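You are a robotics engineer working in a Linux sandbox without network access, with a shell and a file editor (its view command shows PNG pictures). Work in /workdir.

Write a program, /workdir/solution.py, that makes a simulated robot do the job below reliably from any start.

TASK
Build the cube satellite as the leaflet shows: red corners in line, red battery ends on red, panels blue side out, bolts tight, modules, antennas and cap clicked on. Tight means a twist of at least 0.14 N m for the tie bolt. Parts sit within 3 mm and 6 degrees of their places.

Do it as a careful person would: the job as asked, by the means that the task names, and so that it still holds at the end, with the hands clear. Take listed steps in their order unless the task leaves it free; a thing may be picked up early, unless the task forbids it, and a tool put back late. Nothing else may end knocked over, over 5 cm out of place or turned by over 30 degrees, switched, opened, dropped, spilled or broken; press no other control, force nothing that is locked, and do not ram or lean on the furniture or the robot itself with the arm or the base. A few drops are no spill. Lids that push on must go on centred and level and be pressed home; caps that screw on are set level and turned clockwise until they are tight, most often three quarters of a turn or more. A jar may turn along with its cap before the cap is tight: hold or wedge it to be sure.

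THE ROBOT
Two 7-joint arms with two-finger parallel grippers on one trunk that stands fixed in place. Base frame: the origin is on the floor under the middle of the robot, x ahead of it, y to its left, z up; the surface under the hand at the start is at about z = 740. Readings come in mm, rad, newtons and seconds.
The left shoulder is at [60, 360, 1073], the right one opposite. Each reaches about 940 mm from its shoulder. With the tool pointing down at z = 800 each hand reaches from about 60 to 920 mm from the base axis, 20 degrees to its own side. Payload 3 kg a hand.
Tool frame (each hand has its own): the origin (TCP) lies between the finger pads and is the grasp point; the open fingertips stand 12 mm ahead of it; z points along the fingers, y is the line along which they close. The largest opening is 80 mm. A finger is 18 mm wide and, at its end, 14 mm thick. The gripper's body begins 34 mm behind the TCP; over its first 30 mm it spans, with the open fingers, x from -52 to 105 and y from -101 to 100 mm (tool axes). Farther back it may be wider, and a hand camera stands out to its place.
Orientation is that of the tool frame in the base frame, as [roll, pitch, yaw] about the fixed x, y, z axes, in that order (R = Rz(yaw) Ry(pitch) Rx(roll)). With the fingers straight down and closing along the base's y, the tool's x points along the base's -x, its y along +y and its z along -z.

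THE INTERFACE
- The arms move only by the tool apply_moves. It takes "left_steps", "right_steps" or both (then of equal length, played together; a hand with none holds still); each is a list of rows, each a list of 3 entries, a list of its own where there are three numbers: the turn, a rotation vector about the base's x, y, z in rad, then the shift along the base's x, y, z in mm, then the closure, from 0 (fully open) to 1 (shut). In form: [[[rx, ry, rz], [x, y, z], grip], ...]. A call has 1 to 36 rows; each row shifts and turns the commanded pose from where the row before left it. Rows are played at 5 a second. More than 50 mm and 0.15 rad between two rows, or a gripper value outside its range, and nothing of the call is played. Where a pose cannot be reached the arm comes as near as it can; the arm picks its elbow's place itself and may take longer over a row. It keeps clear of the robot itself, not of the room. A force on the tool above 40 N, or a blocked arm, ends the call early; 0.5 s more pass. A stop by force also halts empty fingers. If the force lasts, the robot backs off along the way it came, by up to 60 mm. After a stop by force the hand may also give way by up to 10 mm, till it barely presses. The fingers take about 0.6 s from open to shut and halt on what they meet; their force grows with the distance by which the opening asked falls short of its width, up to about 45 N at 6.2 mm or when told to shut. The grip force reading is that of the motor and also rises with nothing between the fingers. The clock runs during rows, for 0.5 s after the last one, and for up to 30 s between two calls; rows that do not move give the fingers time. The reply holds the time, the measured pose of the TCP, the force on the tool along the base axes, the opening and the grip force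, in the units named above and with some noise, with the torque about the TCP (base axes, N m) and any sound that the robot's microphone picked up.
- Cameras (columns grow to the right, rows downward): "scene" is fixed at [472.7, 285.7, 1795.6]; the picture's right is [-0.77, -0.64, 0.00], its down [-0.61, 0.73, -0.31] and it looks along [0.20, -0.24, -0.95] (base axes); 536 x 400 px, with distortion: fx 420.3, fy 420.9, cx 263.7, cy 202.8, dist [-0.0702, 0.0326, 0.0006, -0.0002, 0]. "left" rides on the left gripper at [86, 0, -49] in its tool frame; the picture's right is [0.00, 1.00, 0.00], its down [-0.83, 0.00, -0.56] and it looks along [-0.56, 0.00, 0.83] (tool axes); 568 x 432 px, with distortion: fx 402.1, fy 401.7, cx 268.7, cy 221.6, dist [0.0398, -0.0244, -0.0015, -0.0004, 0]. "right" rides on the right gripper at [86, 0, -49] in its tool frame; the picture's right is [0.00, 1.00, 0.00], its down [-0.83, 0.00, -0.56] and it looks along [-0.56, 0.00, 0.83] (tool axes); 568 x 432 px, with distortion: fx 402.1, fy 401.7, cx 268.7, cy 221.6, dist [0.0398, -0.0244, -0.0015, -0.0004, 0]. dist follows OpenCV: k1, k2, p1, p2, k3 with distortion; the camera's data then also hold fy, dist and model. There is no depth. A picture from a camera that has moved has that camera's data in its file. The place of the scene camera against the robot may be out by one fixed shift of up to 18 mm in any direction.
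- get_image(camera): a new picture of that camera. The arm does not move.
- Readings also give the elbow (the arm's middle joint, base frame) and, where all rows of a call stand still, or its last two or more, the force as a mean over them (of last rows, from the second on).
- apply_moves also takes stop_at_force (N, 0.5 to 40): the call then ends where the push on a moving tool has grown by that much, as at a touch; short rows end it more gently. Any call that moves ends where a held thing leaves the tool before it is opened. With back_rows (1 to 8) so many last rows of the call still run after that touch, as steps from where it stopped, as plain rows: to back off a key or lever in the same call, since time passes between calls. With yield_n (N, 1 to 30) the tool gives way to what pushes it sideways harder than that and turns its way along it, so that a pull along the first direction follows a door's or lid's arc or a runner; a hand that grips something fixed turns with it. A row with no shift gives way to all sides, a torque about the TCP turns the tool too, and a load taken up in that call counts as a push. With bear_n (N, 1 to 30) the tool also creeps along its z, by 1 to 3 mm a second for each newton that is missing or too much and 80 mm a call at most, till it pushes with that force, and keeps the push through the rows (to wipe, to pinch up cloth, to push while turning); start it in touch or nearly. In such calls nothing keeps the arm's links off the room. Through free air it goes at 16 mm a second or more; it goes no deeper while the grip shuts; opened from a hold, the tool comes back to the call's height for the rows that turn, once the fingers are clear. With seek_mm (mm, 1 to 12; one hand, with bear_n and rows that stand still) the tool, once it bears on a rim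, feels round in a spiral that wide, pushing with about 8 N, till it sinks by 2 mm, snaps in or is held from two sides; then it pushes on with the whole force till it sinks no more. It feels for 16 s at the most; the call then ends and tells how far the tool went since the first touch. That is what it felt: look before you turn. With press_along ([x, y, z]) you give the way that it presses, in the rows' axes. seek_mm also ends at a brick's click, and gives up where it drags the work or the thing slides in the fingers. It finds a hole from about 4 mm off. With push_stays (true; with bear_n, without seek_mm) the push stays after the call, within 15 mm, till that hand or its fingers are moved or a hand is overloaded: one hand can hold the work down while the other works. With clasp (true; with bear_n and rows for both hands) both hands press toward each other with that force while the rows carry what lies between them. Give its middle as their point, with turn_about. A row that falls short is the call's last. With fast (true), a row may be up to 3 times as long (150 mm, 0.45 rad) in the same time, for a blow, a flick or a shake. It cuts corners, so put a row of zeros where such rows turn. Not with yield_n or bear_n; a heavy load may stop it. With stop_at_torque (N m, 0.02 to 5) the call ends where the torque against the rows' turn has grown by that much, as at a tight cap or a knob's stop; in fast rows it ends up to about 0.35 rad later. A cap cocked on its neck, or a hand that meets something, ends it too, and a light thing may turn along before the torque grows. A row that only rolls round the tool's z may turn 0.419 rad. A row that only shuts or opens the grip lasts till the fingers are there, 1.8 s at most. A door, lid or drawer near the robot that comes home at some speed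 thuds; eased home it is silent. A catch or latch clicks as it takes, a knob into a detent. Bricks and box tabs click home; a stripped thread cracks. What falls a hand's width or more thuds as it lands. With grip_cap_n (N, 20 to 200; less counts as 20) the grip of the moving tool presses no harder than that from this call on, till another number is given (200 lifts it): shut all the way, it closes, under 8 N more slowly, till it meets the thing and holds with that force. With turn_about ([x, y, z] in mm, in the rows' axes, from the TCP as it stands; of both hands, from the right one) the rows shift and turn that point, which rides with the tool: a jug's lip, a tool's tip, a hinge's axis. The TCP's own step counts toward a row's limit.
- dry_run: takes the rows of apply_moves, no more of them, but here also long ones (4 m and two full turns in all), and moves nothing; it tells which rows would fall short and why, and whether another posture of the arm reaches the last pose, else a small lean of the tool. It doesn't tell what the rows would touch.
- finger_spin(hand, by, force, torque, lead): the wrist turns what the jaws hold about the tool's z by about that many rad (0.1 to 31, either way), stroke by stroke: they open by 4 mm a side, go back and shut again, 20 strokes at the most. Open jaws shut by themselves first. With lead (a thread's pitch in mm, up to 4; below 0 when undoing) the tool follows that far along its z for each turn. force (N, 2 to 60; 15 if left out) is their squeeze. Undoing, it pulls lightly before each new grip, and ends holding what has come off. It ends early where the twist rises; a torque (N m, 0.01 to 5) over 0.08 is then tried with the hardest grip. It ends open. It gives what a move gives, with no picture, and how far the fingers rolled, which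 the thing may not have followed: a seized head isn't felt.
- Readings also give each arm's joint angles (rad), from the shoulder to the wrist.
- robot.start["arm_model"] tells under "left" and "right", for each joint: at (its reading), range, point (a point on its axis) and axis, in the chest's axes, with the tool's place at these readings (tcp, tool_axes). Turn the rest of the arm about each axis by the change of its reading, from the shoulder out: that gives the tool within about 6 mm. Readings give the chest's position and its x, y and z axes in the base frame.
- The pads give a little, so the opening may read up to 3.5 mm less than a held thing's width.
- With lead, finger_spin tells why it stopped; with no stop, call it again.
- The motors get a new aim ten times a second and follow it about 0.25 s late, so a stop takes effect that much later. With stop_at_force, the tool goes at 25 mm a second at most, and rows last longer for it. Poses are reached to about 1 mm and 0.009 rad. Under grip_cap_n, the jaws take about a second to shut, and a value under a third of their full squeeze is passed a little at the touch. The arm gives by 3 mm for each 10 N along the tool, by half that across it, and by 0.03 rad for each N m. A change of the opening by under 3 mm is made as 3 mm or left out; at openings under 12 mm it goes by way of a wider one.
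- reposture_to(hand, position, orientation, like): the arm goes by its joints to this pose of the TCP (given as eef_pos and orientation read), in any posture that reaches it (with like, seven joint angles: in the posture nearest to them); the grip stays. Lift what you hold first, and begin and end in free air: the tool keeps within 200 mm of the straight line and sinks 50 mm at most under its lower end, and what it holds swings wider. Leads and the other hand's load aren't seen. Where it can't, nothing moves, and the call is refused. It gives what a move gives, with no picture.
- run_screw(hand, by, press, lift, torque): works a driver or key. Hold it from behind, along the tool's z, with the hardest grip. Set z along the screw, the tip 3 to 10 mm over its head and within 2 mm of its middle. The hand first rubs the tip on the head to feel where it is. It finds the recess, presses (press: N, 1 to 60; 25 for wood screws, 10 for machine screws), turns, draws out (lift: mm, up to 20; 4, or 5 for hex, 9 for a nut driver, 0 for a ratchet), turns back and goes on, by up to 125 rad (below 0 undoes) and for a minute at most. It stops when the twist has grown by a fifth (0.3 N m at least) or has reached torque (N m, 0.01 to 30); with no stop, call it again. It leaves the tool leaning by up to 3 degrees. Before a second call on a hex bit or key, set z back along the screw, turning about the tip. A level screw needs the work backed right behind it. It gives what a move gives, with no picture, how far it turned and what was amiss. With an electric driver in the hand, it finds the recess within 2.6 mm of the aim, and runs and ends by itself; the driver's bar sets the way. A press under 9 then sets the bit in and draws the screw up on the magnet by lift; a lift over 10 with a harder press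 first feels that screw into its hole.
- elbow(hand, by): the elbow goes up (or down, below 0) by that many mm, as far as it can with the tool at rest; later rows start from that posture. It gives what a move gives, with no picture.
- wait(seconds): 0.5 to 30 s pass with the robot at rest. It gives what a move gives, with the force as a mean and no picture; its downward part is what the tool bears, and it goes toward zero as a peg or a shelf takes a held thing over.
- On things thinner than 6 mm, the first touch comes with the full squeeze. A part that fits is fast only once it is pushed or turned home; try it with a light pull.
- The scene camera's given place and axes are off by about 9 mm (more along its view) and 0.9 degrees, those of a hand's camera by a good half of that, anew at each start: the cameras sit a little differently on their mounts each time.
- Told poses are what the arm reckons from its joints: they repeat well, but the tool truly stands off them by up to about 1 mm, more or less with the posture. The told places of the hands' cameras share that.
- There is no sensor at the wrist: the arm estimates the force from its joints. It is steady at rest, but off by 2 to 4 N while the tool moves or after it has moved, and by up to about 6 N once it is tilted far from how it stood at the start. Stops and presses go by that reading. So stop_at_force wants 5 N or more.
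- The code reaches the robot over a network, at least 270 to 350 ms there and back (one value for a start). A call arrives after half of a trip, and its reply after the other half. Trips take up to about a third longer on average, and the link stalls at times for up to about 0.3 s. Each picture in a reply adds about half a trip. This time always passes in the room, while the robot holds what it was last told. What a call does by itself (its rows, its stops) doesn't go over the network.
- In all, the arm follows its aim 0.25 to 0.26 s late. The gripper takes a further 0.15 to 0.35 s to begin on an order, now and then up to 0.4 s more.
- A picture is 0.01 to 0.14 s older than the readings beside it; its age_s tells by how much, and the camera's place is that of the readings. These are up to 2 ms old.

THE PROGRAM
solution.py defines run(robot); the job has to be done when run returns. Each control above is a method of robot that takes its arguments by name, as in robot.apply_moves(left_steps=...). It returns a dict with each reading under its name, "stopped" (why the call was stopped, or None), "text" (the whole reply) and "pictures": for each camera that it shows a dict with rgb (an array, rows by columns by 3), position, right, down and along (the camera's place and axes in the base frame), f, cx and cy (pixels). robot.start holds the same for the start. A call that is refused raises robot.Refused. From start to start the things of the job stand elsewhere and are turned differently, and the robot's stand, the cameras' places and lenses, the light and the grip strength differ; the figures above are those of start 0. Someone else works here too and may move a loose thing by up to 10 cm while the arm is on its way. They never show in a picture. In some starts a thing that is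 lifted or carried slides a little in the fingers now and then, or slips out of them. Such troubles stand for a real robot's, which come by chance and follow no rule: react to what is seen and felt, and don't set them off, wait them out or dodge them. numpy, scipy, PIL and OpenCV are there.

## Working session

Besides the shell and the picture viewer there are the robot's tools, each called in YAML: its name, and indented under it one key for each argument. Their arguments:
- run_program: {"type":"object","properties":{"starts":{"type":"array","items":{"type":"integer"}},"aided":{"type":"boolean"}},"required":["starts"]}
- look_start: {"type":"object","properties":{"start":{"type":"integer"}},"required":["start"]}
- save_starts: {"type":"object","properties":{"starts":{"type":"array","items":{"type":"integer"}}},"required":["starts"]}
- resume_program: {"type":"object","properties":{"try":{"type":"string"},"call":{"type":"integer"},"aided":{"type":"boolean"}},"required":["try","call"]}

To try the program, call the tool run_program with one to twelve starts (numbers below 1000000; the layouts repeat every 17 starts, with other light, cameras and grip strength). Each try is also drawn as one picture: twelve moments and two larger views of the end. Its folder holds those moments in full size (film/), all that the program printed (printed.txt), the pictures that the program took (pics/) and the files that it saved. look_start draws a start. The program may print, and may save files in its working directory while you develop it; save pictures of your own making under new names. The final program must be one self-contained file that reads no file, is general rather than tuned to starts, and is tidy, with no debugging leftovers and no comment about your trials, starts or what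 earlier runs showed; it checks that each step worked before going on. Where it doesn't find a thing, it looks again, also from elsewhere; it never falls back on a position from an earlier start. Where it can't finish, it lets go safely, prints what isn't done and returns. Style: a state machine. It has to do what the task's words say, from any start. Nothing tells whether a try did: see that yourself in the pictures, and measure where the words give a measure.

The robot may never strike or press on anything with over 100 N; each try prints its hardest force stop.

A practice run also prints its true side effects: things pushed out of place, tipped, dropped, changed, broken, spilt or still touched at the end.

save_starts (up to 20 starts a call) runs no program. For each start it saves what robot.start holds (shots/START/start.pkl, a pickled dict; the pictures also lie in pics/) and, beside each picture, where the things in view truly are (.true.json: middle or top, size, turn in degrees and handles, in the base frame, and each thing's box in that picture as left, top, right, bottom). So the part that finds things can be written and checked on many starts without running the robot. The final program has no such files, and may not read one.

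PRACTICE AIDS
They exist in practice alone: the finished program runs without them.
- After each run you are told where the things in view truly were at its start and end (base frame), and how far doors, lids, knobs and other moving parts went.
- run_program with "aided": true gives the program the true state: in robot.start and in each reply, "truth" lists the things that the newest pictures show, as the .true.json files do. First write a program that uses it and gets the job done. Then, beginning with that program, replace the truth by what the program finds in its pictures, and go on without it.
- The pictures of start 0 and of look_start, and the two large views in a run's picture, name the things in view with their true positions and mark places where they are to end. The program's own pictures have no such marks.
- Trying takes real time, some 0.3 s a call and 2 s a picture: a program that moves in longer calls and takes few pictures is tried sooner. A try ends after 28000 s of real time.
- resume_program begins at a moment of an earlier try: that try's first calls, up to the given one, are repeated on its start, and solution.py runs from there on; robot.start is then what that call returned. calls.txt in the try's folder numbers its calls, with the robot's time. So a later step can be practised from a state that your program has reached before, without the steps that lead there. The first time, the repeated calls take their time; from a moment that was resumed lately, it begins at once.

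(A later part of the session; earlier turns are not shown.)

```bash
cd /workdir && cat src/h_job.py
```

```text
# ------------------------------------------------------- the state machine

MOST_TRIES = 8
TOUCH, NUDGE, PRESS = 6, 8, 27
TIGHT = 0.2
# Distance, side and lean of the views for calibration, and the point of the jig that each aims at.
JIG_VIEWS = [(240, 80, 10, (0, 0, 0)), (290, 40, -12, (0, -60, 0)), (180, 15, 4, (-10, 0, 0)),
             (250, 0, 20, (0, 50, 0)), (290, -40, -12, (-40, 0, 0)), (240, -80, 10, (0, 0, 0)),
             (190, -30, -12, (-20, -20, 0)), (220, 55, -12, (0, 0, 0))]
# A spiral of shifts along and across the camera's view that are tried while a part does not go in.
FEELERS = [(0.33 * k ** 0.65 * np.cos(2.4 * k), 0.17 * k ** 0.65 * np.sin(2.4 * k)) for k in [0, *range(32)]]


class Job:
    """Each state is a method that returns the next state."""

    def __init__(self, robot):
        self.world = World()
        self.hands = Hands(robot, self.world)
        self.todo = list(self.world.places)
        self.part = self.move = self.held = self.gripped = self.mishap = None
        self.tries = self.presses = self.feeler = 0
        self.barred, self.error = set(), np.zeros(3)

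    @property
    def arm(self):
        return self.hands.arm

    @property
    def grip_key(self):
        return self.move.arm.side, self.move.grip.hand.tobytes()

    @property
    def loose_bolts(self):
        return [part for part in self.world.parts if part.name == 'bolt' and part.place and not part.fast]

    def run(self):
        state = self.find_jig
        while state:
            state = self.step(state)

    def step(self, state):
        try:
            return state()
        except Mishap as mishap:
            self.mishap = mishap
            self.tries += 1
            return self.recover if self.tries < MOST_TRIES else self.give_up

    # Finding the things

    def jig_in(self, picture):
        jig = self.world.jig
        fits = search([picture], jig.shape, [at(z=22)], [], UNCALIBRATED, TABLE + np.array([-9, 0, 9]))
        return fits[0].pose if fits and is_sure(fits[0], jig.shape) else None

    def find_jig(self):
        for picture in itertools.chain(map(Arm.look, self.hands.arms), self.hands.sweep()):
            where = self.jig_in(picture)
            if where is not None:
                self.world.jig.seen_at(at(*where[:2, 3], TABLE + 22, yaw_of(where)))
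                return self.calibrate
        raise Mishap('the jig is not in sight')

    def jig_views(self, arm):
        """Pictures of the jig from many sides, each with the jig's pose before the camera."""
        jig, views = self.world.jig, []
        for distance, side, lean, offset in JIG_VIEWS:
            picture = self.hands.view(arm, placed(jig.pose, offset), distance, side + 5 * self.tries, lean)
            where = self.jig_in(picture) if picture else None
            if where is not None:
                views.append((picture, inv(picture.camera) @ refine([picture], jig.shape, where, [], LOOSE).pose))
            if len(views) == 6:
                break
        return views

    def calibrate(self):
        """Finds how each camera sits on its hand, from views of the jig and of the finger pads."""
        jig, pads = self.world.jig, self.world.pads
        for arm in self.hands.arms:
            views = self.jig_views(arm)
            if len(views) < 3:
                raise Mishap('the jig shows in too few views')
            sightings = [(jig.shape, seen, picture.hand) for picture, seen in views]
            mount, where = calibrate(sightings, jig.pose)
            # Only the fingers stand still from picture to picture.
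            still = dict(views[0][0].raw, rgb=np.median([picture.raw['rgb'] for picture, _ in views], axis=0))
            fit = track([Picture(still, pose(), mount, arm.gain)], pads, pose(), [], PADS)
            if fit.edges > 0.6:
                mount, where = calibrate(sightings + [(pads, inv(mount) @ fit.pose, None)], jig.pose)
            if np.median([apart(picture.hand @ mount @ seen, where)[0] for picture, seen in views]) > 2.5:
                raise Mishap('the views of the jig do not agree')
            if arm is self.hands.arms[0]:
                jig.seen_at(at(*where[:2, 3], TABLE + 22, yaw_of(where)))
            arm.mount = mount
            arm.correct_by(jig.pose[:3, 3] - where[:3, 3])
        self.world.calibrated = True
        return self.survey

    def whole_in(self, picture, shape, rest):
        """The pose of a shape that stands on the table in full view, or None."""
        for fit in search([picture], shape, [rest], self.world.scene()):
            inside = picture.sample(picture.valid, picture.project(placed(fit.pose, shape.skin))[0]).mean()
            if is_sure(fit, shape) and inside > 0.9 and self.world.is_vacant(shape, fit.pose):
                return fit.pose
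        return None

    def survey(self):
        world = self.world
        missing = [thing for thing in world.holders + world.parts if thing.pose is None and not world.holder_of(thing)]
        for picture in self.hands.sweep():
            for thing in missing:
                if thing in world.holders:
                    self.find_holder(thing, picture)
                else:
                    where = self.whole_in(picture, thing.shape, thing.kind.rests[0])
                    if where is not None:
                        thing.seen_at(where)
            missing = [thing for thing in missing if thing.pose is None]
            if not missing:
                break
        if any(holder.pose is None for holder in world.holders):
            raise Mishap('not in sight: ' + ', '.join(thing.name for thing in missing))
        return self.take_stock

    def find_holder(self, holder, picture):
        """Finds a full holder anew, and which way round each part stands in it."""
        parts = [part for part in self.world.parts if part.kind is holder.holds]
        for thing in [holder] + parts:
            thing.pose = None
        where = self.whole_in(picture, holder.full, holder.rest)
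        if where is None:
            return False
        holder.seen_at(where @ inv(holder.rest))
        for part, slot in zip(parts, holder.slots):
            part.seen_at(slot[0].pose)
        for part, slot in zip(parts, holder.slots):
            fits = [refine([picture], part.shape, place.pose, self.world.scene(part), LEANING) for place in slot]
            if merit(fits[1]) > merit(fits[0]) + 0.25:
                part.seen_at(slot[1].pose)
        return True

    def take_stock(self):
        """Looks straight at each holder, since at a picture's edge one slot may pass for the next."""
        for holder in self.world.holders:
            pictures = self.hands.views_of(placed(holder.pose @ holder.rest, holder.full.centre), 290)
            if not any(self.find_holder(holder, picture) for picture in pictures):
                raise Mishap(f'the {holder.name} is not where it seemed')
        self.world.surveyed, self.tries = True, 0
        return self.choose

    def likely_spots(self, part):
        """Yields where a lost part was last, then wherever something like it shows."""
        if part.last_seen is not None:
            yield part.last_seen
        for picture in self.hands.sweep():
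            fits = search([picture], part.shape, part.kind.rests, self.world.scene(), LOOSE)
            for fit in fits[:2]:
                if merit(fit) > 0.85 * part.shape.sure and self.world.is_vacant(part.shape, fit.pose):
                    yield placed(fit.pose, part.shape.centre)

    def locate(self):
        """Looks for the part on the table, and then on top of the other things."""
        part, shape = self.part, self.part.shape
        part.pose = None
        scene = self.world.scene()
        for spot in self.likely_spots(part):
            pictures = list(self.hands.views_of(spot, 240))
            for freedom, levels in ((STANDING, (TABLE,)), (LOOSE, TABLE + np.arange(4, 125, 11))):
                for fit in search(pictures, shape, part.kind.rests, scene, freedom, levels)[:4]:
                    freer = track(pictures, shape, fit.pose, scene, LOOSE)
                    fit = freer if merit(freer) > merit(fit) + 0.08 else fit
                    if is_sure(fit, shape) and self.world.is_vacant(shape, fit.pose):
                        part.seen_at(fit.pose)
                        return self.choose
        self.tries += 3
        raise Mishap(f'the {part.name} is not in sight')

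    # Taking a part to its place

    def choose(self):
        """Decides what to do next for the first open step of the leaflet."""
        if not self.todo:
            return self.finish
        if self.tries >= MOST_TRIES:
            return self.give_up
        if self.loose_bolts and self.todo[0].kind.name != 'bolt':
            return self.tighten
        kind = self.todo[0].kind
        parts = [part for part in self.world.parts if part.kind is kind and not part.place]
        for self.part in parts:
            if self.part.pose is None:
                return self.locate
            for place in self.todo:
                height = place.height_of(self.part) if place.kind is kind else None
                if height is not None:
                    self.move = NO_MOVE._replace(place=place)
                    if kind.name == 'panel':
                        return self.seat
                    if self.is_home(height):
                        return self.accept
                    if self.presses < 3:
                        return self.press
        plans = [(Planner(self.world, self.hands.arms, part).plan(self.todo[0], self.barred), part) for part in parts]
        self.move, self.part = min(plans, key=lambda plan: plan[0].cost)
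        return self.make_room if self.move is NO_MOVE else self.approach

    def make_room(self):
        """Moves a loose part away that keeps the hand from the part."""
        world, arms, part = self.world, self.hands.arms, self.part
        for other in world.parts:
            is_near = other.pose is not None and norm(other.last_seen - part.last_seen) < 90 + other.shape.radius
            if (is_near and other is not part and not other.place and not world.holder_of(other)
                    and Planner(world, arms, part, other).plan(self.todo[0], self.barred) is not NO_MOVE):
                move = Planner(world, arms, other).out_of_the_way()
                if move is not NO_MOVE:
                    self.part, self.move = other, move
                    return self.approach
        part.pose = None
        raise Mishap(f'no grip takes the {part.name} to its place')

    def is_home(self, height):
        place = self.move.place
        if place.kind.clicks:
            return height < 2.5 and self.part.fast or height < 1.2 and self.presses >= 2
        return height < place.leeway

    def approach(self):
        """Looks at the part from just above it."""
        part, move = self.part, self.move
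        put = move.place.above(move.place.release) @ move.spin @ inv(part.pose) @ move.hand
        self.hands.take_turn(move.arm)
        if self.grip_key not in self.barred and not move.arm.reaches(move.hand, put):
            self.barred.add(self.grip_key)
            return self.choose
        self.hands.travel(move.arm, shifted(move.hand, UP * HOVER), move.grip.opening)
        where = part.kind.unspun(self.close_look(move.arm.look()), part.pose)
        hand = where @ inv(part.pose) @ move.hand
        miss, angle = apart(hand, move.hand)
        part.seen_at(where)
        if miss > 8 or angle > 8 or move.arm.slack(hand) < 2:
            self.tries += 0.5
            return self.choose
        self.move = move._replace(hand=hand)
        return self.pick

    def close_look(self, picture):
        """The part's pose by a picture from nearby. One in a holder is measured against its seat."""
        part, holder, scene = self.part, self.world.holder_of(self.part), self.world.scene(self.part)
        seat = holder.seat_of(part) if holder else None
        if seat is not None:
            error = self.world.anchor(picture, holder)
            fit = track([picture], part.shape, seat, scene, holder.play, pose(seat[:3, 3], holder.pose[:3, :3]))
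            return shifted(fit.pose if confirms(fit, part.shape, seat) else seat, error)
        fit = track([picture], part.shape, part.pose, scene, CLOSE_UP)
        if not confirms(fit, part.shape, part.pose):
            part.pose = None
            raise Mishap(f'the {part.name} is not where it was')
        return fit.pose

    def pick(self):
        arm, part, hand, grip = self.arm, self.part, self.move.hand, self.move.grip
        arm.move(shifted(hand, UP * (HOVER - 8)), step=10)
        touched = arm.move(hand, step=5, force=TOUCH + 1)
        if arm.pose[2, 3] > hand[2, 3] + 3:
            self.barred.add(self.grip_key)
            raise Mishap(f'the fingers met something above the {part.name}')
        if touched:
            arm.rise(1.5)
        arm.jaws(0)
        if arm.stopped or abs(arm.gap + 1 - grip.width) > 3.5:
            arm.jaws(grip.opening)
            part.pose = None
            raise Mishap(f'the fingers missed the {part.name}')
        # The jaws centre the part between them.
        self.held = self.gripped = shifted(inv(hand) @ part.pose, placed(inv(arm.pose), hand[:3, 3]) * (1, 0, 1))
        part.pose, part.fast = None, False
        self.presses, self.feeler, self.error = 0, 0, np.zeros(3)
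        arm.rise(self.world.ground().hand_lift(arm.aim, 0, 0, 0).clip(0) + 8, step=8)
        return self.carry

    def hand_at(self, height):
        """The hand's pose that has the held part that high above its seat."""
        return shifted(self.move.place.above(height), self.error) @ self.move.spin @ inv(self.held)

    def carry(self):
        self.hands.travel(self.arm, self.hand_at(self.move.place.mouth + 17), 0, (self.part.shape, self.held))
        if self.arm.gap < self.move.grip.width - 6:
            raise Slip(f'the {self.part.name} is no longer between the fingers')
        return self.align

    def align(self):
        """Measures the part in the fingers before two backgrounds, and its host beside it."""
        arm, shape, place = self.arm, self.part.shape, self.move.place
        earlier = arm.look()
        arm.move(self.hand_at(place.mouth + 9), step=8)
        picture = arm.look()
        earlier.taken_from(picture.hand)
        expected = picture.hand @ self.gripped
        where = self.part.kind.unspun(in_fingers([picture, earlier], shape, expected, []), expected)
        self.held = inv(picture.hand) @ where
        if place.host:
            self.error = self.world.anchor(picture, place.host, (shape, where))
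        miss, angle = apart(self.hand_at(place.mouth + 9), arm.pose)
        if miss < 5 and angle < 3:
            return self.lower
        planner = Planner(self.world, self.hands.arms, self.part)
        move = planner.with_part_held(arm, self.held, self.move.grip.width, [place])
        self.tries += 0.5
        if move is NO_MOVE or self.tries > MOST_TRIES:
            return self.set_aside
        self.move = self.move._replace(spin=move.spin)
        return self.carry

    def lower(self):
        """Brings the part down into its place, and tells by the height whether it went in."""
        arm, place = self.arm, self.move.place
        across = unit(np.cross(UP, arm.pose[:3, 3] - placed(arm.pose, arm.mount[:3, 3])))
        along, aside = FEELERS[self.feeler]
        shift = along * np.cross(across, UP) + aside * across
        above, end = shifted(self.hand_at(place.mouth + 2.5), shift), place.release or -2.5
        arm.heard_click()
        arm.move(shifted(arm.aim, UP * (above[2, 3] - arm.aim[2, 3])), above, step=5)
        touched = arm.move(shifted(self.hand_at(max(place.mouth - 7, end)), shift), step=1.5, force=TOUCH)
        if not touched and end < place.mouth - 7:
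            arm.move(shifted(self.hand_at(end), shift), step=2 if end < 0 else 4, force=TOUCH + 1)
        if place.mouth and arm.pose[2, 3] - self.hand_at(0)[2, 3] > place.inside:
            self.feeler += 1
            if self.feeler % 7 != 2 and self.feeler < len(FEELERS):
                return self.lower
            arm.rise(self.hand_at(place.mouth + 17)[2, 3] - arm.aim[2, 3], step=6)
            return self.align if self.feeler < len(FEELERS) else self.set_aside
        if place in self.todo and place.kind.clicks and not place.release:
            arm.move(shifted(self.hand_at(-10), shift), step=1.5, force=PRESS)
        return self.release

    def release(self):
        arm, grip, place, ground = self.arm, self.move.grip, self.move.place, self.world.ground()
        openings = [gap for gap in (grip.opening, grip.width + 6, grip.width + 3.5)
                    if ground.lift(fingers(round(gap, 1)), arm.pose, 0.3) < 0]
        arm.jaws(openings[0] if openings else grip.width + 1.5)
        self.part.last_seen = placed(arm.pose @ self.held, self.part.shape.centre)
        self.held = None
        arm.move(shifted(arm.aim, UP * 15), step=5)
        arm.rise(HOVER - 15)
        self.part.fast = arm.heard_click()
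        if place.host in self.world.holders or place.host and place.kind.name == 'panel':
            self.part.seen_at(place.pose @ self.move.spin)
            self.tries += 0.5
            return self.choose
        return self.check

    def check(self):
        """Looks where the part has come to rest; from more sides unless it seems to be on its seat."""
        part, place, scene = self.part, self.move.place, self.world.scene(self.part)
        seat = place.pose @ self.move.spin if part.pose is None else min(
            place.pose @ part.kind.spins, key=lambda where: apart(where, part.pose)[1])
        pictures = []
        for picture in itertools.chain([self.arm.look()], self.hands.views_of(placed(seat, part.shape.centre), 190)):
            if place.host:
                self.world.anchor(picture, place.host, (part.shape, seat))
            pictures.append(picture)
            rough = max((refine(pictures, part.shape, shifted(seat, UP * height), scene, FIXED, reaches=(4, 2))
                         for height in np.arange(0, place.mouth + 3, 2.5)), key=merit)
            fit = track(pictures, part.shape, rough.pose, scene, SETTLED)
            fit = fit if merit(fit) > merit(rough) + 0.05 else rough
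            shift, angle = part.kind.apart(fit.pose, seat)
            if confirms(fit, part.shape, seat) and norm(shift[:2]) < 2 and angle < 4 and shift[2] < place.leeway:
                break
        if not confirms(fit, part.shape, seat):
            return self.locate
        part.seen_at(fit.pose)
        self.tries += 0.5
        return self.choose

    def press(self):
        """Pushes a part that has entered its place home with the shut fingers."""
        part, place = self.part, self.move.place
        highest = part.shape.skin[:, 2].max() if abs(part.pose[2, 2]) > 0.7 else part.shape.skin[:, 0].max()
        top = pose(part.pose[:3, 3] + highest * (part.pose[:3, 2] if abs(part.pose[2, 2]) > 0.7 else UP))
        arm, hand = Planner(self.world, self.hands.arms, part).working_pose(top @ PUSHES, 0)
        self.hands.travel(arm, shifted(hand, UP * 20), 0)
        arm.move(shifted(hand, UP * 5), step=6)
        arm.heard_click()
        force = PRESS + 5 * self.presses if part.kind.clicks else NUDGE
        self.presses += 1
        arm.move(shifted(hand, -UP * (place.height_of(part) + 0.65 * force)), step=2, force=force)
        arm.move(shifted(hand, UP * HOVER), step=15)
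        part.fast |= arm.heard_click()
        arm.jaws(50)
        return self.check

    def seat(self):
        """Follows a panel down its grooves with the shut fingers, and feels where its top comes to rest."""
        part, place = self.part, self.move.place
        below_top = part.shape.skin[:, 2].max() - 5
        hands = np.concatenate([pose(placed(place.pose, (-5, y, below_top))) @ PUSHES for y in (0, -12, 12)])
        crosswise = abs(hands[:, :3, 1] @ place.pose[:3, 0]) > 0.6
        arm, hand = Planner(self.world, self.hands.arms, part).working_pose(hands[crosswise], 0)
        self.hands.travel(arm, shifted(hand, UP * (place.release + 20)), 0)
        touched = arm.move(hand, step=3, force=NUDGE + 3 * self.presses)
        height = arm.pose[2, 3] - hand[2, 3] - 5
        arm.rise(HOVER, step=15)
        arm.jaws(50)
        self.presses += 1
        if abs(height) < 3:
            return self.accept
        if touched and height > 0 and self.presses < 4:
            return self.seat
        part.pose = None
        raise Mishap('a panel is not down in its grooves')

    def accept(self):
        part, place = self.part, self.move.place
        part.seen_at(place.pose)
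        part.place, part.fast = place, False
        self.todo.remove(place)
        self.tries = self.presses = 0
        self.barred.clear()
        return self.choose

    def tighten(self):
        """Turns a bolt down its thread until its twist rises."""
        bolt = self.part = self.loose_bolts[0]
        arm, hand = Planner(self.world, self.hands.arms, bolt).working_pose(pose(bolt.pose[:3, 3]) @ TURNING, 30)
        self.hands.travel(arm, shifted(hand, UP * HOVER), 30)
        hand = shifted(hand, self.world.anchor(arm.look(), bolt.place.host))
        arm.move(shifted(hand, UP * 18), step=15)
        arm.move(hand, step=4, force=TOUCH + 1)
        if arm.pose[2, 3] > hand[2, 3] + 3:
            raise Mishap('the fingers met something above the bolt')
        for _ in range(4):
            angle, tight = arm.spin(25, TIGHT, PITCH)
            bolt.turned += angle
            if tight:
                break
        arm.jaws(32)
        arm.rise(HOVER)
        if not tight or bolt.turned / 2 / np.pi * PITCH < THREAD / 2:
            raise Mishap('a bolt does not run down its thread')
        bolt.fast, self.tries = True, 0
        return self.choose

    # When something goes wrong, and the end

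    def set_aside(self):
        """Puts the held part back into its holder or on the table, to take it anew."""
        planner = Planner(self.world, self.hands.arms, self.part)
        stops = planner.holder_stops() or [stop for rest in self.part.kind.rests for stop in planner.table_stops(rest)]
        stops = [stop for stop in stops if stop is not self.move.place]
        move = planner.with_part_held(self.arm, self.held, self.move.grip.width, stops)
        self.tries += 1
        if move is NO_MOVE or self.tries > MOST_TRIES + 2:
            return self.give_up
        self.move, self.feeler = self.move._replace(place=move.place, spin=move.spin), 0
        return self.carry

    def recover(self):
        """Gets the hand clear after a mishap and takes the job up again."""
        arm = self.arm
        if not self.world.surveyed:
            arm.rise(20)
            if self.world.jig.pose is None:
                return self.find_jig
            return self.survey if self.world.calibrated else self.calibrate
        if self.held is not None and not isinstance(self.mishap, Slip):
            arm.rise(15, step=5)
            return self.carry if self.tries < MOST_TRIES - 3 else self.set_aside
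        if self.held is not None:
            self.part.last_seen = np.append(placed(arm.pose @ self.held, self.part.shape.centre)[:2], TABLE + 20)
            self.held = None
        elif arm.opening == 0 and self.move.grip:
            arm.jaws(self.move.grip.opening)
        arm.rise(max(self.world.ground().hand_lift(arm.aim, arm.opening, 10, 10), 25), step=10)
        return self.choose

    def give_up(self):
        """Says why it stops. What the hand still holds is let go in touch with the table, or with what is below."""
        print(f'Stopped: {self.mishap}')
        arm = self.arm
        if self.held is not None and not isinstance(self.mishap, Slip):
            shape = self.part.shape
            for spot in self.world.free_spots(self.part):
                hand = shifted(arm.aim, np.append(spot, TABLE + 100) - placed(arm.aim @ self.held, shape.centre))
                if np.isfinite(arm.strain(hand)):
                    with contextlib.suppress(Mishap):
                        self.hands.travel(arm, hand, 0, (shape, self.held))
                        break
            with contextlib.suppress(Mishap):
                drop = shape.lowest(arm.aim @ self.held) - TABLE + 3
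                arm.move(shifted(arm.aim, -UP * drop), step=5, force=TOUCH)
            arm.jaws(min(self.move.grip.width + 12, OPEN))
        with contextlib.suppress(Mishap):
            arm.rise(HOVER, step=10)
        return self.finish

    def finish(self):
        for arm in self.hands.arms:
            try:
                self.hands.park(arm)
            except Mishap as mishap:
                print(f'The {arm.side} arm did not get back: {mishap}')
        left = [place.kind.name for place in self.todo] + ['tightening a bolt'] * len(self.loose_bolts)
        print('Not done: ' + ', '.join(left) if left else 'The satellite is built.')


def run(robot):
    Job(robot).run()
```

```bash
cd /workdir && cat src/e_parts.py src/g_hands.py
```

```text
# ------------------------------------------------------------------- parts

# hand is the tool's pose in the part's frame. A rough grip only serves to move a part on the table.
Grip = namedtuple('Grip', 'hand width opening cost rough', defaults=[False])
HALF_TURN = (0, 180)
ANY_TURN = range(0, 360, 15)
# The shut fingers with the lower side of their tips on a point, and the fingers around a bolt's head.
PUSHES = np.array([tool(yaw=yaw, lean=lean) @ at(6 * np.sign(lean), 0, -12)
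                   for yaw in ANY_TURN for lean in (0, -8, 8, -14, 14, -20, 20)])
TURNING = np.array([tool(z=114, yaw=yaw, lean=lean) for yaw in ANY_TURN for lean in (0, -2.5, -5)])


def grips(frame, leans, width, opening, cost=0.0, back=None):
    """Grips that close along the frame's y and lean about it, the camera on either side.

    The fingertips end level with the frame or, given back, the pads are that far behind its origin.
    A raised camera is preferred: it sees best where a part stands over its place.
    """
    result = []
    for yaw, lean in itertools.product(HALF_TURN, leans):
        hand, angle = tool(yaw=yaw, lean=lean), np.radians(lean)
        hand = hand @ at(z=-3.5 - (back or 0))
        if back is None:
            hand = shifted(hand, UP * (8.5 * np.cos(angle) + 8.75 * abs(np.sin(angle))))
        result.append(Grip(frame @ hand, width, opening, cost + (0.4 - lean / 40) * (lean < 0)))
    return result


class Kind:
    """A kind of part: how it is gripped, which turns leave it the same and how it can lie on the table.

    ways_up are pairs of pitch and roll, the usual one first.
    """

    def __init__(self, name, shape, all_grips, turns=(0,), ways_up=((0, 0),), clicks=False):
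        self.name, self.shape, self.grips, self.clicks = name, shape, all_grips, clicks
        self.spins = np.array([at(yaw=yaw) for yaw in turns])
        self.is_round = len(turns) > 2
        self.rests = [self.lying(at(pitch=pitch, roll=roll)) for pitch, roll in ways_up]

    def lying(self, where, level=0.0):
        return shifted(where, UP * (level - self.shape.lowest(where)))

    def levelled(self, where):
        """The same pose; a round part on its side is rolled until its x is level."""
        if not self.is_round or abs(where[2, 2]) > 0.7:
            return where
        x = unit(np.cross(UP, where[:3, 2]))
        return pose(where[:3, 3], np.transpose([x, np.cross(where[:3, 2], x), where[:3, 2]]))

    def unspun(self, where, before):
        """A newly fitted pose; a round part keeps the turn about its axis that it had before."""
        if not self.is_round:
            return where
        return pose(where[:3, 3], turn(np.cross(before[:3, 2], where[:3, 2])) @ before[:3, :3])

    def apart(self, a, b):
        """The shift of the middle from pose b to a and the angle between them, but for the part's symmetry."""
        shift = placed(a, self.shape.centre) - placed(b, self.shape.centre)
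        if self.is_round:
            return shift, tilt_of(inv(a) @ b)
        return shift, min(apart(a, b @ spin)[1] for spin in self.spins)


def kinds(shapes):
    slight, any_way = (0, -10, 10, -20, 20), [*range(-180, 180, 10), -25, 25, -35, 35]
    steep = (0, -6, 6, -12, 12, -18, 18, -24, 24, -30, 30, -36, 36, -42, 42)
    sink = grips(at(12, 0, 9.5, 90), slight, 20, 32) + grips(at(20, 0, 12), steep, 36, 39, 1.2)
    block = grips(at(z=10), any_way, 30, 44, back=6) + grips(at(z=10, yaw=90), any_way, 16, 30, 1.5, back=6.5)
    block += [grip._replace(rough=True) for yaw in (-28, -14, 14, 28)
              for grip in grips(at(z=10, yaw=yaw), (0, 15, 30, -15), 32, 46, 1, back=6)]
    lying = at(roll=-90) @ at(z=-5.5)
    sides = ((0, 0), (90, 0), (0, 90), (0, 180))
    return {kind.name: kind for kind in (
        Kind('yellow deck', shapes.yellow, grips(at(0, 0, 6.5, 90), slight + (-30, 30), 11.8, 28)),
        Kind('green deck', shapes.green, sink),
        Kind('blue deck', shapes.blue, sink),
        Kind('top plate', shapes.top, [grip for yaw in range(0, 180, 15)
                                       for grip in grips(at(0, 0, 7.2, yaw), steep, 23.6, 40)]),
        Kind('orange module', shapes.orange, block, HALF_TURN, sides, clicks=True),
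        Kind('purple module', shapes.purple, block, HALF_TURN, sides, clicks=True),
        Kind('cell', shapes.cell, grips(lying @ at(yaw=90), slight, 18, 30) + grips(lying, (0,), 64, 74, 0.5),
             ANY_TURN, ((0, 90),)),
        Kind('panel', shapes.panel, grips(at(z=71), steep, 70.4, 77, back=0) + grips(at(0, 0, 60, 90), steep, 2, 14, 0.5)),
        Kind('bolt', shapes.bolt, grips(at(z=98.5), steep[:9], 19.4, 30)
             + grips(at(z=105.5), (-40, 40), 19.4, 34, 2, back=6), ANY_TURN, ((0, 0), (0, 86))),
        Kind('cap', shapes.cap, grips(at(z=8), any_way, 29, 44, back=5.5), ANY_TURN,
             ((0, 0), (0, 180), (0, 90)), clicks=True),
        Kind('antenna', shapes.antenna, grips(at(z=37), steep[:11], 4, 22)
             + grips(at(z=11), (-44, 44), 13.4, 28, 2, back=8), ANY_TURN, ((0, 0), (0, 90)), clicks=True))}


class Thing:
    """A part, a holder or the jig. Its pose is None while it is held or not found."""

    def __init__(self, name, shape, kind=None):
        self.name, self.shape, self.kind = name, shape, kind
        self.pose = self.last_seen = self.place = None
        self.fast, self.turned = False, 0.0

    def seen_at(self, where):
        self.pose = self.kind.levelled(where) if self.kind else where
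        self.last_seen = placed(where, self.shape.centre)


class Place:
    """Where a part can go: seat is its pose in the host's frame, or in the base frame.

    The part begins to enter at mouth, is surely in at inside and is let go at release, all heights above the seat.
    """

    def __init__(self, kind, host, seat, mouth, release=0.0, aside=0.0):
        self.kind, self.host, self.seat = kind, host, seat
        self.mouth, self.release, self.aside = mouth, release, aside
        self.inside = min((mouth + release) / 2, release + 8)
        self.leeway = THREAD + 2 if kind.name == 'bolt' else 1.8

    @property
    def pose(self):
        return self.host.pose @ self.seat if self.host else self.seat

    def above(self, height):
        """The part's pose on its way in."""
        return shifted(self.pose, UP * height + self.aside * self.pose[:3, 0])

    def height_of(self, part):
        """How high a part stands above the seat, or None if it has not entered."""
        shift, angle = self.kind.apart(part.pose, self.pose)
        entered = norm(shift[:2]) < 2.5 + 0.05 * shift[2] and angle < 6 and shift[2] < self.mouth - 1
        return shift[2] if entered else None


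class Holder(Thing):
    """A fixture that holds the parts of one kind at the start. play is their freedom in a slot."""

    def __init__(self, name, shape, kind, slots, mouth, release, area, play):
        super().__init__(name, shape)
        self.holds, self.full, self.play = kind, filled(shape, kind.shape, slots, area), play
        self.rest = pose(axes=slots[0][:3, :3])
        self.slots = [[Place(kind, self, pose(slot[:3, 3]) @ at(yaw=yaw) @ self.rest, mouth, release)
                       for yaw in HALF_TURN] for slot in slots]

    def seat_of(self, part):
        """The pose of the seat in which a part stands, or None."""
        for place in itertools.chain(*self.slots):
            shift, angle = part.kind.apart(part.pose, place.pose)
            if norm(shift) < 8 and angle < 10:
                return part.kind.unspun(place.pose, part.pose)
        return None


def leaflet(jig, parts):
    """The places of the parts, in the order of the leaflet."""
    yellow, green, blue, top, orange, purple, cell, panel, bolt, cap, antenna = (parts[name] for name in (
        'yellow deck', 'green deck', 'blue deck', 'top plate', 'orange module', 'purple module',
        'cell', 'panel', 'bolt', 'cap', 'antenna'))
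    storey, socket = at(z=STOREY), at(-26, 0, 3.5)
    return [
        Place(yellow.kind, jig, at(), 5),
        *(Place(cell.kind, yellow, at(29.5 * side, 0, 12, roll=90), 14, 9.5, 1.5 * side) for side in (1, -1)),
        Place(green.kind, yellow, storey, 4.5),
        Place(orange.kind, green, socket, 5.5, 2),
        Place(blue.kind, green, storey, 4.5),
        Place(purple.kind, blue, socket, 5.5, 2),
        *(Place(panel.kind, blue, at(yaw=yaw) @ at(-SLOT, 0, -2 * STOREY), 3 * STOREY, 36)
          for yaw in (-90, 180, 90, 0)),
        Place(top.kind, blue, storey, 4.5),
        *(Place(bolt.kind, top, at(HOLE * a, HOLE * b, -89), 95, 20) for a, b in CORNERS),
        Place(cap.kind, top, at(z=10), 11.5),
        *(Place(antenna.kind, top, at(x, 0, 6), 8) for x in (PEG, -PEG))]


# ------------------------------------------------------ moving and looking

class Hands:
    """Both arms. One works at a time, while the other waits at its side."""

    def __init__(self, robot, world):
        self.world = world
        self.arms = [Arm(robot, 'left'), Arm(robot, 'right')]

    def park(self, arm):
        if not arm.parked:
            arm.move(*self.world.ground().route(arm, arm.home, None))
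            arm.parked = True

    def take_turn(self, arm):
        for other in self.arms:
            if other is not arm:
                self.park(other)
        self.arm = arm

    def travel(self, arm, goal, opening, load=None):
        self.take_turn(arm)
        arm.parked, arm.opening = False, opening
        arm.move(*self.world.ground().route(arm, goal, load))

    def view(self, arm, target, distance, side, lean):
        """A picture of a point from about the wished view, or None where the arm cannot get there."""
        ground, (x, y, _) = self.world.ground(), target - arm.shoulder
        for farther, flatter in sorted(itertools.product(range(5), range(6)), key=sum):
            hand = tool(yaw=np.degrees(np.arctan2(y, x)) + side, lean=lean - 8 * flatter)
            hand = shifted(hand, target - placed(hand @ arm.mount, (0, 0, distance + 25 * farther)))
            if arm.slack(hand) > 12 and arm.strain(hand) < 4 and ground.hand_lift(hand, OPEN, 20, 20) < 0:
                self.travel(arm, hand, OPEN)
                return arm.look()
        return None

    def views_of(self, target, distance, sides=(0, 65, -65)):
        """Yields pictures of a point from several sides."""
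        arm = min(self.arms, key=lambda arm: norm(target - arm.shoulder) + 100 * arm.parked)
        for side in sides:
            picture = self.view(arm, target, distance, side, 12)
            if picture:
                yield picture

    def sweep(self):
        """Yields pictures of the whole table, each round from another side."""
        near = ((650, 130), (650, 370), (840, 370), (840, 130))
        wide = ((620, 20), (620, 260), (620, 500), (820, 520), (900, 280), (820, 20))
        for side, spots in ((0, near), (50, wide), (-50, wide)):
            for arm in sorted(self.arms, key=lambda arm: arm.parked):
                for x, y in spots:
                    picture = self.view(arm, np.array([x, arm.sign * y, TABLE]), 310, -side * arm.sign, 10)
                    if picture:
                        yield picture
```

```bash
cd /workdir && cat src/f_world.py && cat dev/mc.py
```

```text
# ------------------------------------------------------- world and planning

HOVER = 45.0
# hand is the tool's pose at the pick, spin the part's turn at its place.
Move = namedtuple('Move', 'cost arm grip hand spin place')
NO_MOVE = Move(np.inf, None, None, None, None, None)


class Ground:
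    """The highest points of the things, for keeping the hand above them."""

    def __init__(self, scene, floor=TABLE):
        points = np.vstack([np.zeros((0, 3))] + [placed(where, shape.skin) for shape, where in scene])
        points = points[np.argsort(-points[:, 2])]
        self.points = points[np.unique(np.round(points[:, :2]) @ (1, 1e4), return_index=True)[1]]
        self.floor = floor

    def lift(self, body, where, margin):
        """How far a body has to rise to be above everything."""
        bottom, middle = body.lowest(where) - margin, placed(where, body.centre)
        near = self.points[self.points[:, 2] > bottom]
        near = near[norm(near[:, :2] - middle[:2], axis=1) < body.radius + 2 * margin]
        hits = body.first_hit(placed(inv(where), near), where[2, :3], margin)
        return max(self.floor - bottom, -hits.min(initial=np.inf))

    def hand_lift(self, hand, opening, finger_margin, palm_margin):
        return max(self.lift(fingers(round(opening, 1)), hand, finger_margin), self.lift(PALM, hand, palm_margin))

    def crowding(self, hand, opening):
        """The cost of coming down to a pose of the hand; endless where it would touch."""
        if self.hand_lift(hand, opening, 0.2, 5) > 0:
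            return np.inf
        return 1.5 * (self.lift(PALM, hand, 12) > 0) + 0.5 * (self.lift(fingers(round(opening + 6, 1)), hand, 0.2) > 0)

    def route(self, arm, goal, load):
        """Poses that lead to a goal just high enough; load is a shape with its pose in the hand, or None."""
        way = [arm.aim] + arm.between(arm.aim, goal, 30)
        heights = np.array([hand[2, 3] for hand in way])
        lifts = [max(self.hand_lift(hand, arm.opening, 12, 15),
                     self.lift(load[0], hand @ load[1], 12) if load else -np.inf) for hand in way]
        clear = np.maximum(heights, maximum_filter1d(heights + lifts, 3))
        clear = np.minimum(np.maximum.accumulate(clear), np.maximum.accumulate(clear[::-1])[::-1])
        way = [shifted(hand, UP * lift) for hand, lift in zip(way, clear - heights)]
        return way + [way[-1], goal] if clear[-1] > heights[-1] + 1 else way


class World:
    """All things and what is known of their poses."""

    def __init__(self):
        shapes = Catalogue()
        kind = kinds(shapes)
        self.jig, self.pads = Thing('jig', shapes.jig), shapes.pads
        self.holders = [
            Holder('cradle', shapes.cradle, kind['cell'], CELL_SLOTS, 5, 0, 950, (0.3, 2, 0.03, 0.002, 0.002, 0.01)),
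            Holder('bolt block', shapes.bolt_block, kind['bolt'], BOLT_SLOTS, 40, 10, 400, LEANING),
            Holder('antenna stand', shapes.antenna_stand, kind['antenna'], ANTENNA_SLOTS, 9, 0, 250,
                   (0.3, 0.3, 0.1, 0.03, 0.03, 0.001)),
            Holder('panel rack', shapes.panel_rack, kind['panel'], PANEL_SLOTS, 12, 0, 4000,
                   (0.08, 2, 0.08, 0.005, 0.05, 0.005))]
        counts = {holder.holds.name: len(holder.slots) for holder in self.holders}
        self.parts = [Thing(name, kind[name].shape, kind[name]) for name in kind for _ in range(counts.get(name, 1))]
        self.things = [self.jig] + self.holders + self.parts
        self.places = leaflet(self.jig, {part.name: part for part in self.parts})
        self.calibrated = self.surveyed = False

    def holder_of(self, part):
        return next((holder for holder in self.holders if holder.holds is part.kind), None)

    def scene(self, *without):
        return [(thing.shape, thing.pose) for thing in self.things if thing.pose is not None and thing not in without]

    def anchor(self, picture, host, *loose):
        """Corrects where a picture was taken by how a holder, or the jig with its storeys, shows in it.

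        loose are things in the way, as shapes with rough poses. Gives the arm's error at that pose.
        """
        things = [host] if host in self.holders else [self.jig] + [
            part for part in self.parts if part.place and part.name.endswith(('deck', 'plate'))]
        shape, where = stacked(*(thing.shape for thing in things)), things[0].pose
        picture.hiders += [(*thing, 1.5) for thing in loose]
        fit = track([picture], shape, where, self.scene(*things), FIXED)
        error = (fit.pose[:3, 3] - where[:3, 3]) * confirms(fit, shape, where)
        picture.taken_from(shifted(picture.hand, -error))
        return error

    def ground(self, *without):
        """Until all things are found, the hand stays above the tallest there could be."""
        return Ground(self.scene(*without), TABLE if self.surveyed else TABLE + 125)

    def is_vacant(self, shape, where, *without):
        """Whether a shape at this pose would be clear of the insides of the known things."""
        points = placed(where, 0.9 * shape.skin[::5] + 0.1 * shape.centre)
        for other, other_where in self.scene(*without):
            local = placed(inv(other_where), points)
            if norm(local.mean(0) - other.centre) < other.radius + shape.radius:
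                twin = other is shape and norm(local.mean(0) - shape.skin.mean(0)) < 12
                if twin or (other.colour_at(local) != '').mean() > 0.2:
                    return False
        return True

    def leaflet_risk(self, hands):
        """The cost of hand poses that reach to where the leaflet may lean, behind the jig."""
        corners = (hands @ np.transpose([(112, 0, -42, 1), (0, 101, -34, 1), (0, -101, -34, 1)]))
        beyond = corners[..., 0, :] - self.jig.pose[0, 3] - 135 - 0.55 * (corners[..., 2, :] - TABLE)
        return np.clip(beyond.max(-1) / 20, 0, 1)

    def free_spots(self, part):
        """A few spots on the table amid the known things with room for a part and a hand."""
        known = np.float32([thing.last_seen[:2] for thing in self.things if thing.last_seen is not None])
        hull, points = cv2.convexHull(known), self.ground().points[::4]
        grid = itertools.product(*(np.arange(low, high, 20) for low, high in zip(known.min(0), known.max(0))))
        grid = np.array([spot for spot in grid if cv2.pointPolygonTest(hull, tuple(map(float, spot)), False) > 0])
        needed = np.maximum(part.shape.radius, 75 * (points[:, 2] > TABLE + 36))
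        room = np.array([(norm(points[:, :2] - spot, axis=1) - needed).min() for spot in grid])
        score = np.minimum(room, 45) - 0.12 * norm(grid - self.jig.pose[:2, 3], axis=1) - 0.1 * grid[:, 0]
        spots = []
        for index in np.argsort(-score):
            if room[index] > 5 and all(norm(grid[index] - spot) > 110 for spot in spots):
                spots.append(grid[index])
        return spots[:3]


class Planner:
    """Chooses arm and grip for a part, and a stop on the way where no grip serves for both ends."""

    def __init__(self, world, arms, part, *ignored):
        self.world, self.arms, self.part, self.kind = world, arms, part, part.kind
        self.ground = world.ground(part, *ignored)
        self.all_hands = self.kind.spins @ np.array([grip.hand for grip in self.kind.grips])[:, None]
        self.crowdings = {}
        self.barred = set()

    def strain(self, arm, hands, rise):
        return arm.strain(hands, rise) + self.world.leaflet_risk(hands)

    def cheapest(self, hands, strains, opening):
        """The least cost among some poses of the hand, and the index of that pose."""
        best = np.inf, None
        for index in np.argsort(strains):
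            if strains[index] >= best[0]:
                break
            key = hands[index].tobytes(), opening
            if key not in self.crowdings:
                self.crowdings[key] = self.ground.crowding(hands[index], opening)
            if strains[index] + self.crowdings[key] < best[0]:
                best = strains[index] + self.crowdings[key], index
        return best

    def direct(self, start, place):
        """The best move from a pose of the part to a place."""
        picks, puts = start @ self.all_hands, place.above(place.release) @ self.all_hands
        options = []
        for arm in self.arms:
            here, there = self.strain(arm, picks, HOVER), self.strain(arm, puts, place.mouth - place.release + 15)
            for k, grip in enumerate(self.kind.grips):
                if grip.rough and place.host:
                    continue
                extra = grip.cost + 0.3 * arm.parked + 3 * ((arm.side, grip.hand.tobytes()) in self.barred)
                options.append((extra + here[k].min() + there[k].min(), extra, arm, k, here[k], there[k]))
        best = NO_MOVE
        for least, extra, arm, k, here, there in sorted(options, key=lambda option: option[0]):
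            if least >= best.cost:
                break
            grip = self.kind.grips[k]
            pick_cost, i = self.cheapest(picks[k], here, grip.opening)
            put_cost, j = self.cheapest(puts[k], there + pick_cost, grip.width + 1.5)
            if extra + put_cost < best.cost:
                spin = self.kind.spins[j] @ inv(self.kind.spins[i])
                best = Move(extra + put_cost, arm, grip, picks[k, i], spin, place)
        return best

    def holder_stops(self):
        others = [part.pose[:3, 3] for part in self.world.parts if part is not self.part and part.pose is not None]
        holder = self.world.holder_of(self.part)
        return [place for slot in (holder.slots if holder else ()) for place in slot
                if all(norm(place.pose[:3, 3] - other) > 12 for other in others)]

    def table_stops(self, rest, tips=(0,)):
        """Places on the table in a way of lying. A part set down tipped falls flat by itself."""
        tipped = [at(pitch=tip) for tip in tips] + [at(roll=tip) for tip in tips if tip]
        return [Place(self.kind, None, self.kind.lying(at(*spot, 0, yaw) @ tip @ rest, TABLE), 0)
                for spot in self.world.free_spots(self.part) for yaw in range(0, 360, 45) for tip in tipped]

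    def by_way_of(self, start, stops, place):
        best = NO_MOVE
        for stop in stops:
            first = self.direct(start, stop)
            if first.cost + 2 < best.cost:
                total = first.cost + 2 + self.direct(stop.pose, place).cost
                best = min(best, first._replace(cost=total), key=lambda move: move.cost)
        return best

    def righting(self, start):
        """A move that lays a fallen part down nearer to its usual way up."""
        def askew(where):
            return np.degrees(np.arccos(np.clip(where[2, :3] @ self.kind.rests[0][2, :3], -1, 1)))

        rests = [rest for rest in self.kind.rests if askew(rest) < askew(start) - 30]
        stops = self.holder_stops() or [
            stop for rest in rests for stop in self.table_stops(rest, (0, -12, 12, -24, 24))]
        moves = [self.direct(start, stop) for stop in stops if askew(start) > 20]
        return min(moves, key=lambda move: move.cost + (askew(move.place.pose) / 20 if move.place else 0),
                   default=NO_MOVE)

    def out_of_the_way(self):
        """The best move to a free spot on the table."""
        rest = self.kind.lying(pose(axes=self.part.pose[:3, :3]))
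        return min((self.direct(self.part.pose, stop) for stop in self.table_stops(rest)),
                   key=lambda move: move.cost, default=NO_MOVE)

    def plan(self, place, barred):
        start, self.barred = self.part.pose, barred
        move = self.direct(start, place)
        if move is NO_MOVE:
            move = self.by_way_of(start, self.holder_stops() or self.table_stops(self.kind.rests[0]), place)
        return self.righting(start) if move.arm is None else move

    def with_part_held(self, arm, held, width, places):
        """The best place and turn for a part as it sits in the fingers."""
        best = NO_MOVE
        for place in places:
            hands = place.above(place.release) @ self.kind.spins @ inv(held)
            cost, k = self.cheapest(hands, self.strain(arm, hands, place.mouth - place.release + 15), width + 1.5)
            if cost < best.cost:
                best = NO_MOVE._replace(cost=cost, spin=self.kind.spins[k], place=place)
        return best

    def working_pose(self, hands, opening):
        """The arm and the pose among these that suit best for working on the part."""
        options = [(*self.cheapest(hands, self.strain(arm, hands, 25) + 0.7 * arm.parked, opening), arm)
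                   for arm in self.arms]
        cost, index, arm = min(options, key=lambda option: option[0])
        if index is None:
            raise Mishap(f'no hand gets at the {self.part.name}')
        return arm, hands[index]


"""mc.py kind n [seed]: can the planner recover a part dropped along its way?"""
import os; os.environ['OMP_NUM_THREADS']=os.environ['OPENBLAS_NUM_THREADS']='1'
src=open('/workdir/dev/mock.py').read(); exec(src[:src.index("if __name__")]); P=lambda *a:0; NOW=dict(call=0)
def ps(T): return '(%.0f %.0f %.0f y%.0f t%.0f)' % (*T[:3, 3], yaw_of(T), tilt_of(T))
IDX=dict(cell=1,cell2=2,orange=4,purple=6,cap=16,antenna=17)
_m={}
def stage(layout,idx):
    Mock.pic=lambda s,h:dict(rgb=np.ones((2,2,3)))
    m=Mock(layout,0,layout); w=m.w
    for t in w.things: t.seen_at(t.pose)
    for pl in w.places[:idx]:
        p=next(q for q in w.parts if q.kind is pl.kind and not q.place); p.seen_at(pl.pose); p.place=pl
    pl=w.places[idx]; part=next(q for q in w.parts if q.kind is pl.kind and not q.place)
    return w,list(m.arms.values()),part,pl
def dropped(w,part,pl,rng):
    g=w.ground(part); a,b=part.last_seen,pl.pose[:3,3]
    while True:
        c=a+(b-a)*rng.uniform(.25,.85)+np.r_[rng.normal(0,25,2),0]
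        rests=part.kind.rests[1:] if part.name=='antenna' else part.kind.rests
        R=at(yaw=rng.uniform(0,360))@rests[rng.integers(len(rests))]; R=part.kind.lying(shifted(R,c-placed(R,part.shape.centre)),TABLE)
        d=turn(UP*rng.uniform(0,7))@X
        for k in range(40):
            T=shifted(R,d*k)
            if g.lift(part.shape,T,.3)<.31 and w.is_vacant(part.shape,T,part) and T[0,3]>565: return T
def chain(w,arms,part,pl):
    log=[]
    for k in range(6):
        mv=Planner(w,arms,part).plan(pl,set())
        if mv.arm is None: return False,log
        if mv.place is pl: return True,log
        part.seen_at(mv.place.pose@mv.spin)
        if not mv.place.host:
            rest=max(part.kind.rests+[r@s for r in part.kind.rests for s in part.kind.spins],key=lambda r:r[2,:3]@part.pose[2,:3]); u=part.pose[:3,:3]@rest[2,:3]
            part.seen_at(part.kind.lying(pose(part.pose[:3,3],turn(unit(np.cross(u,UP))*np.arccos(np.clip(u[2],-1,1)))@part.pose[:3,:3]),TABLE))
        log.append(('shove ' if mv.grip.width==0 else '')+ps(part.pose))
    return False,log
if __name__=='__main__':
    name,n=sys.argv[1],int(sys.argv[2]); rng=np.random.default_rng(int((sys.argv+[0])[3])); bad=0; ts=[]; steps=[]
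    for k in range(n):
        layout=k%17; w,arms,part,pl=stage(layout,IDX[name])
        if len(sys.argv)<5: part.seen_at(dropped(w,part,pl,rng))
        T=part.pose; t=time.time(); ok,log=chain(w,arms,part,pl); ts.append(time.time()-t); steps.append(len(log))
        if not ok: bad+=1; print('  fail',layout,ps(T),placed(T,part.shape.centre).round(0),T[2,:3].round(1),log,flush=True)
    print(name,'failed',bad,'of',n,'time mean %.1f max %.1f'%(np.mean(ts),max(ts)),'steps',np.bincount(steps))
```

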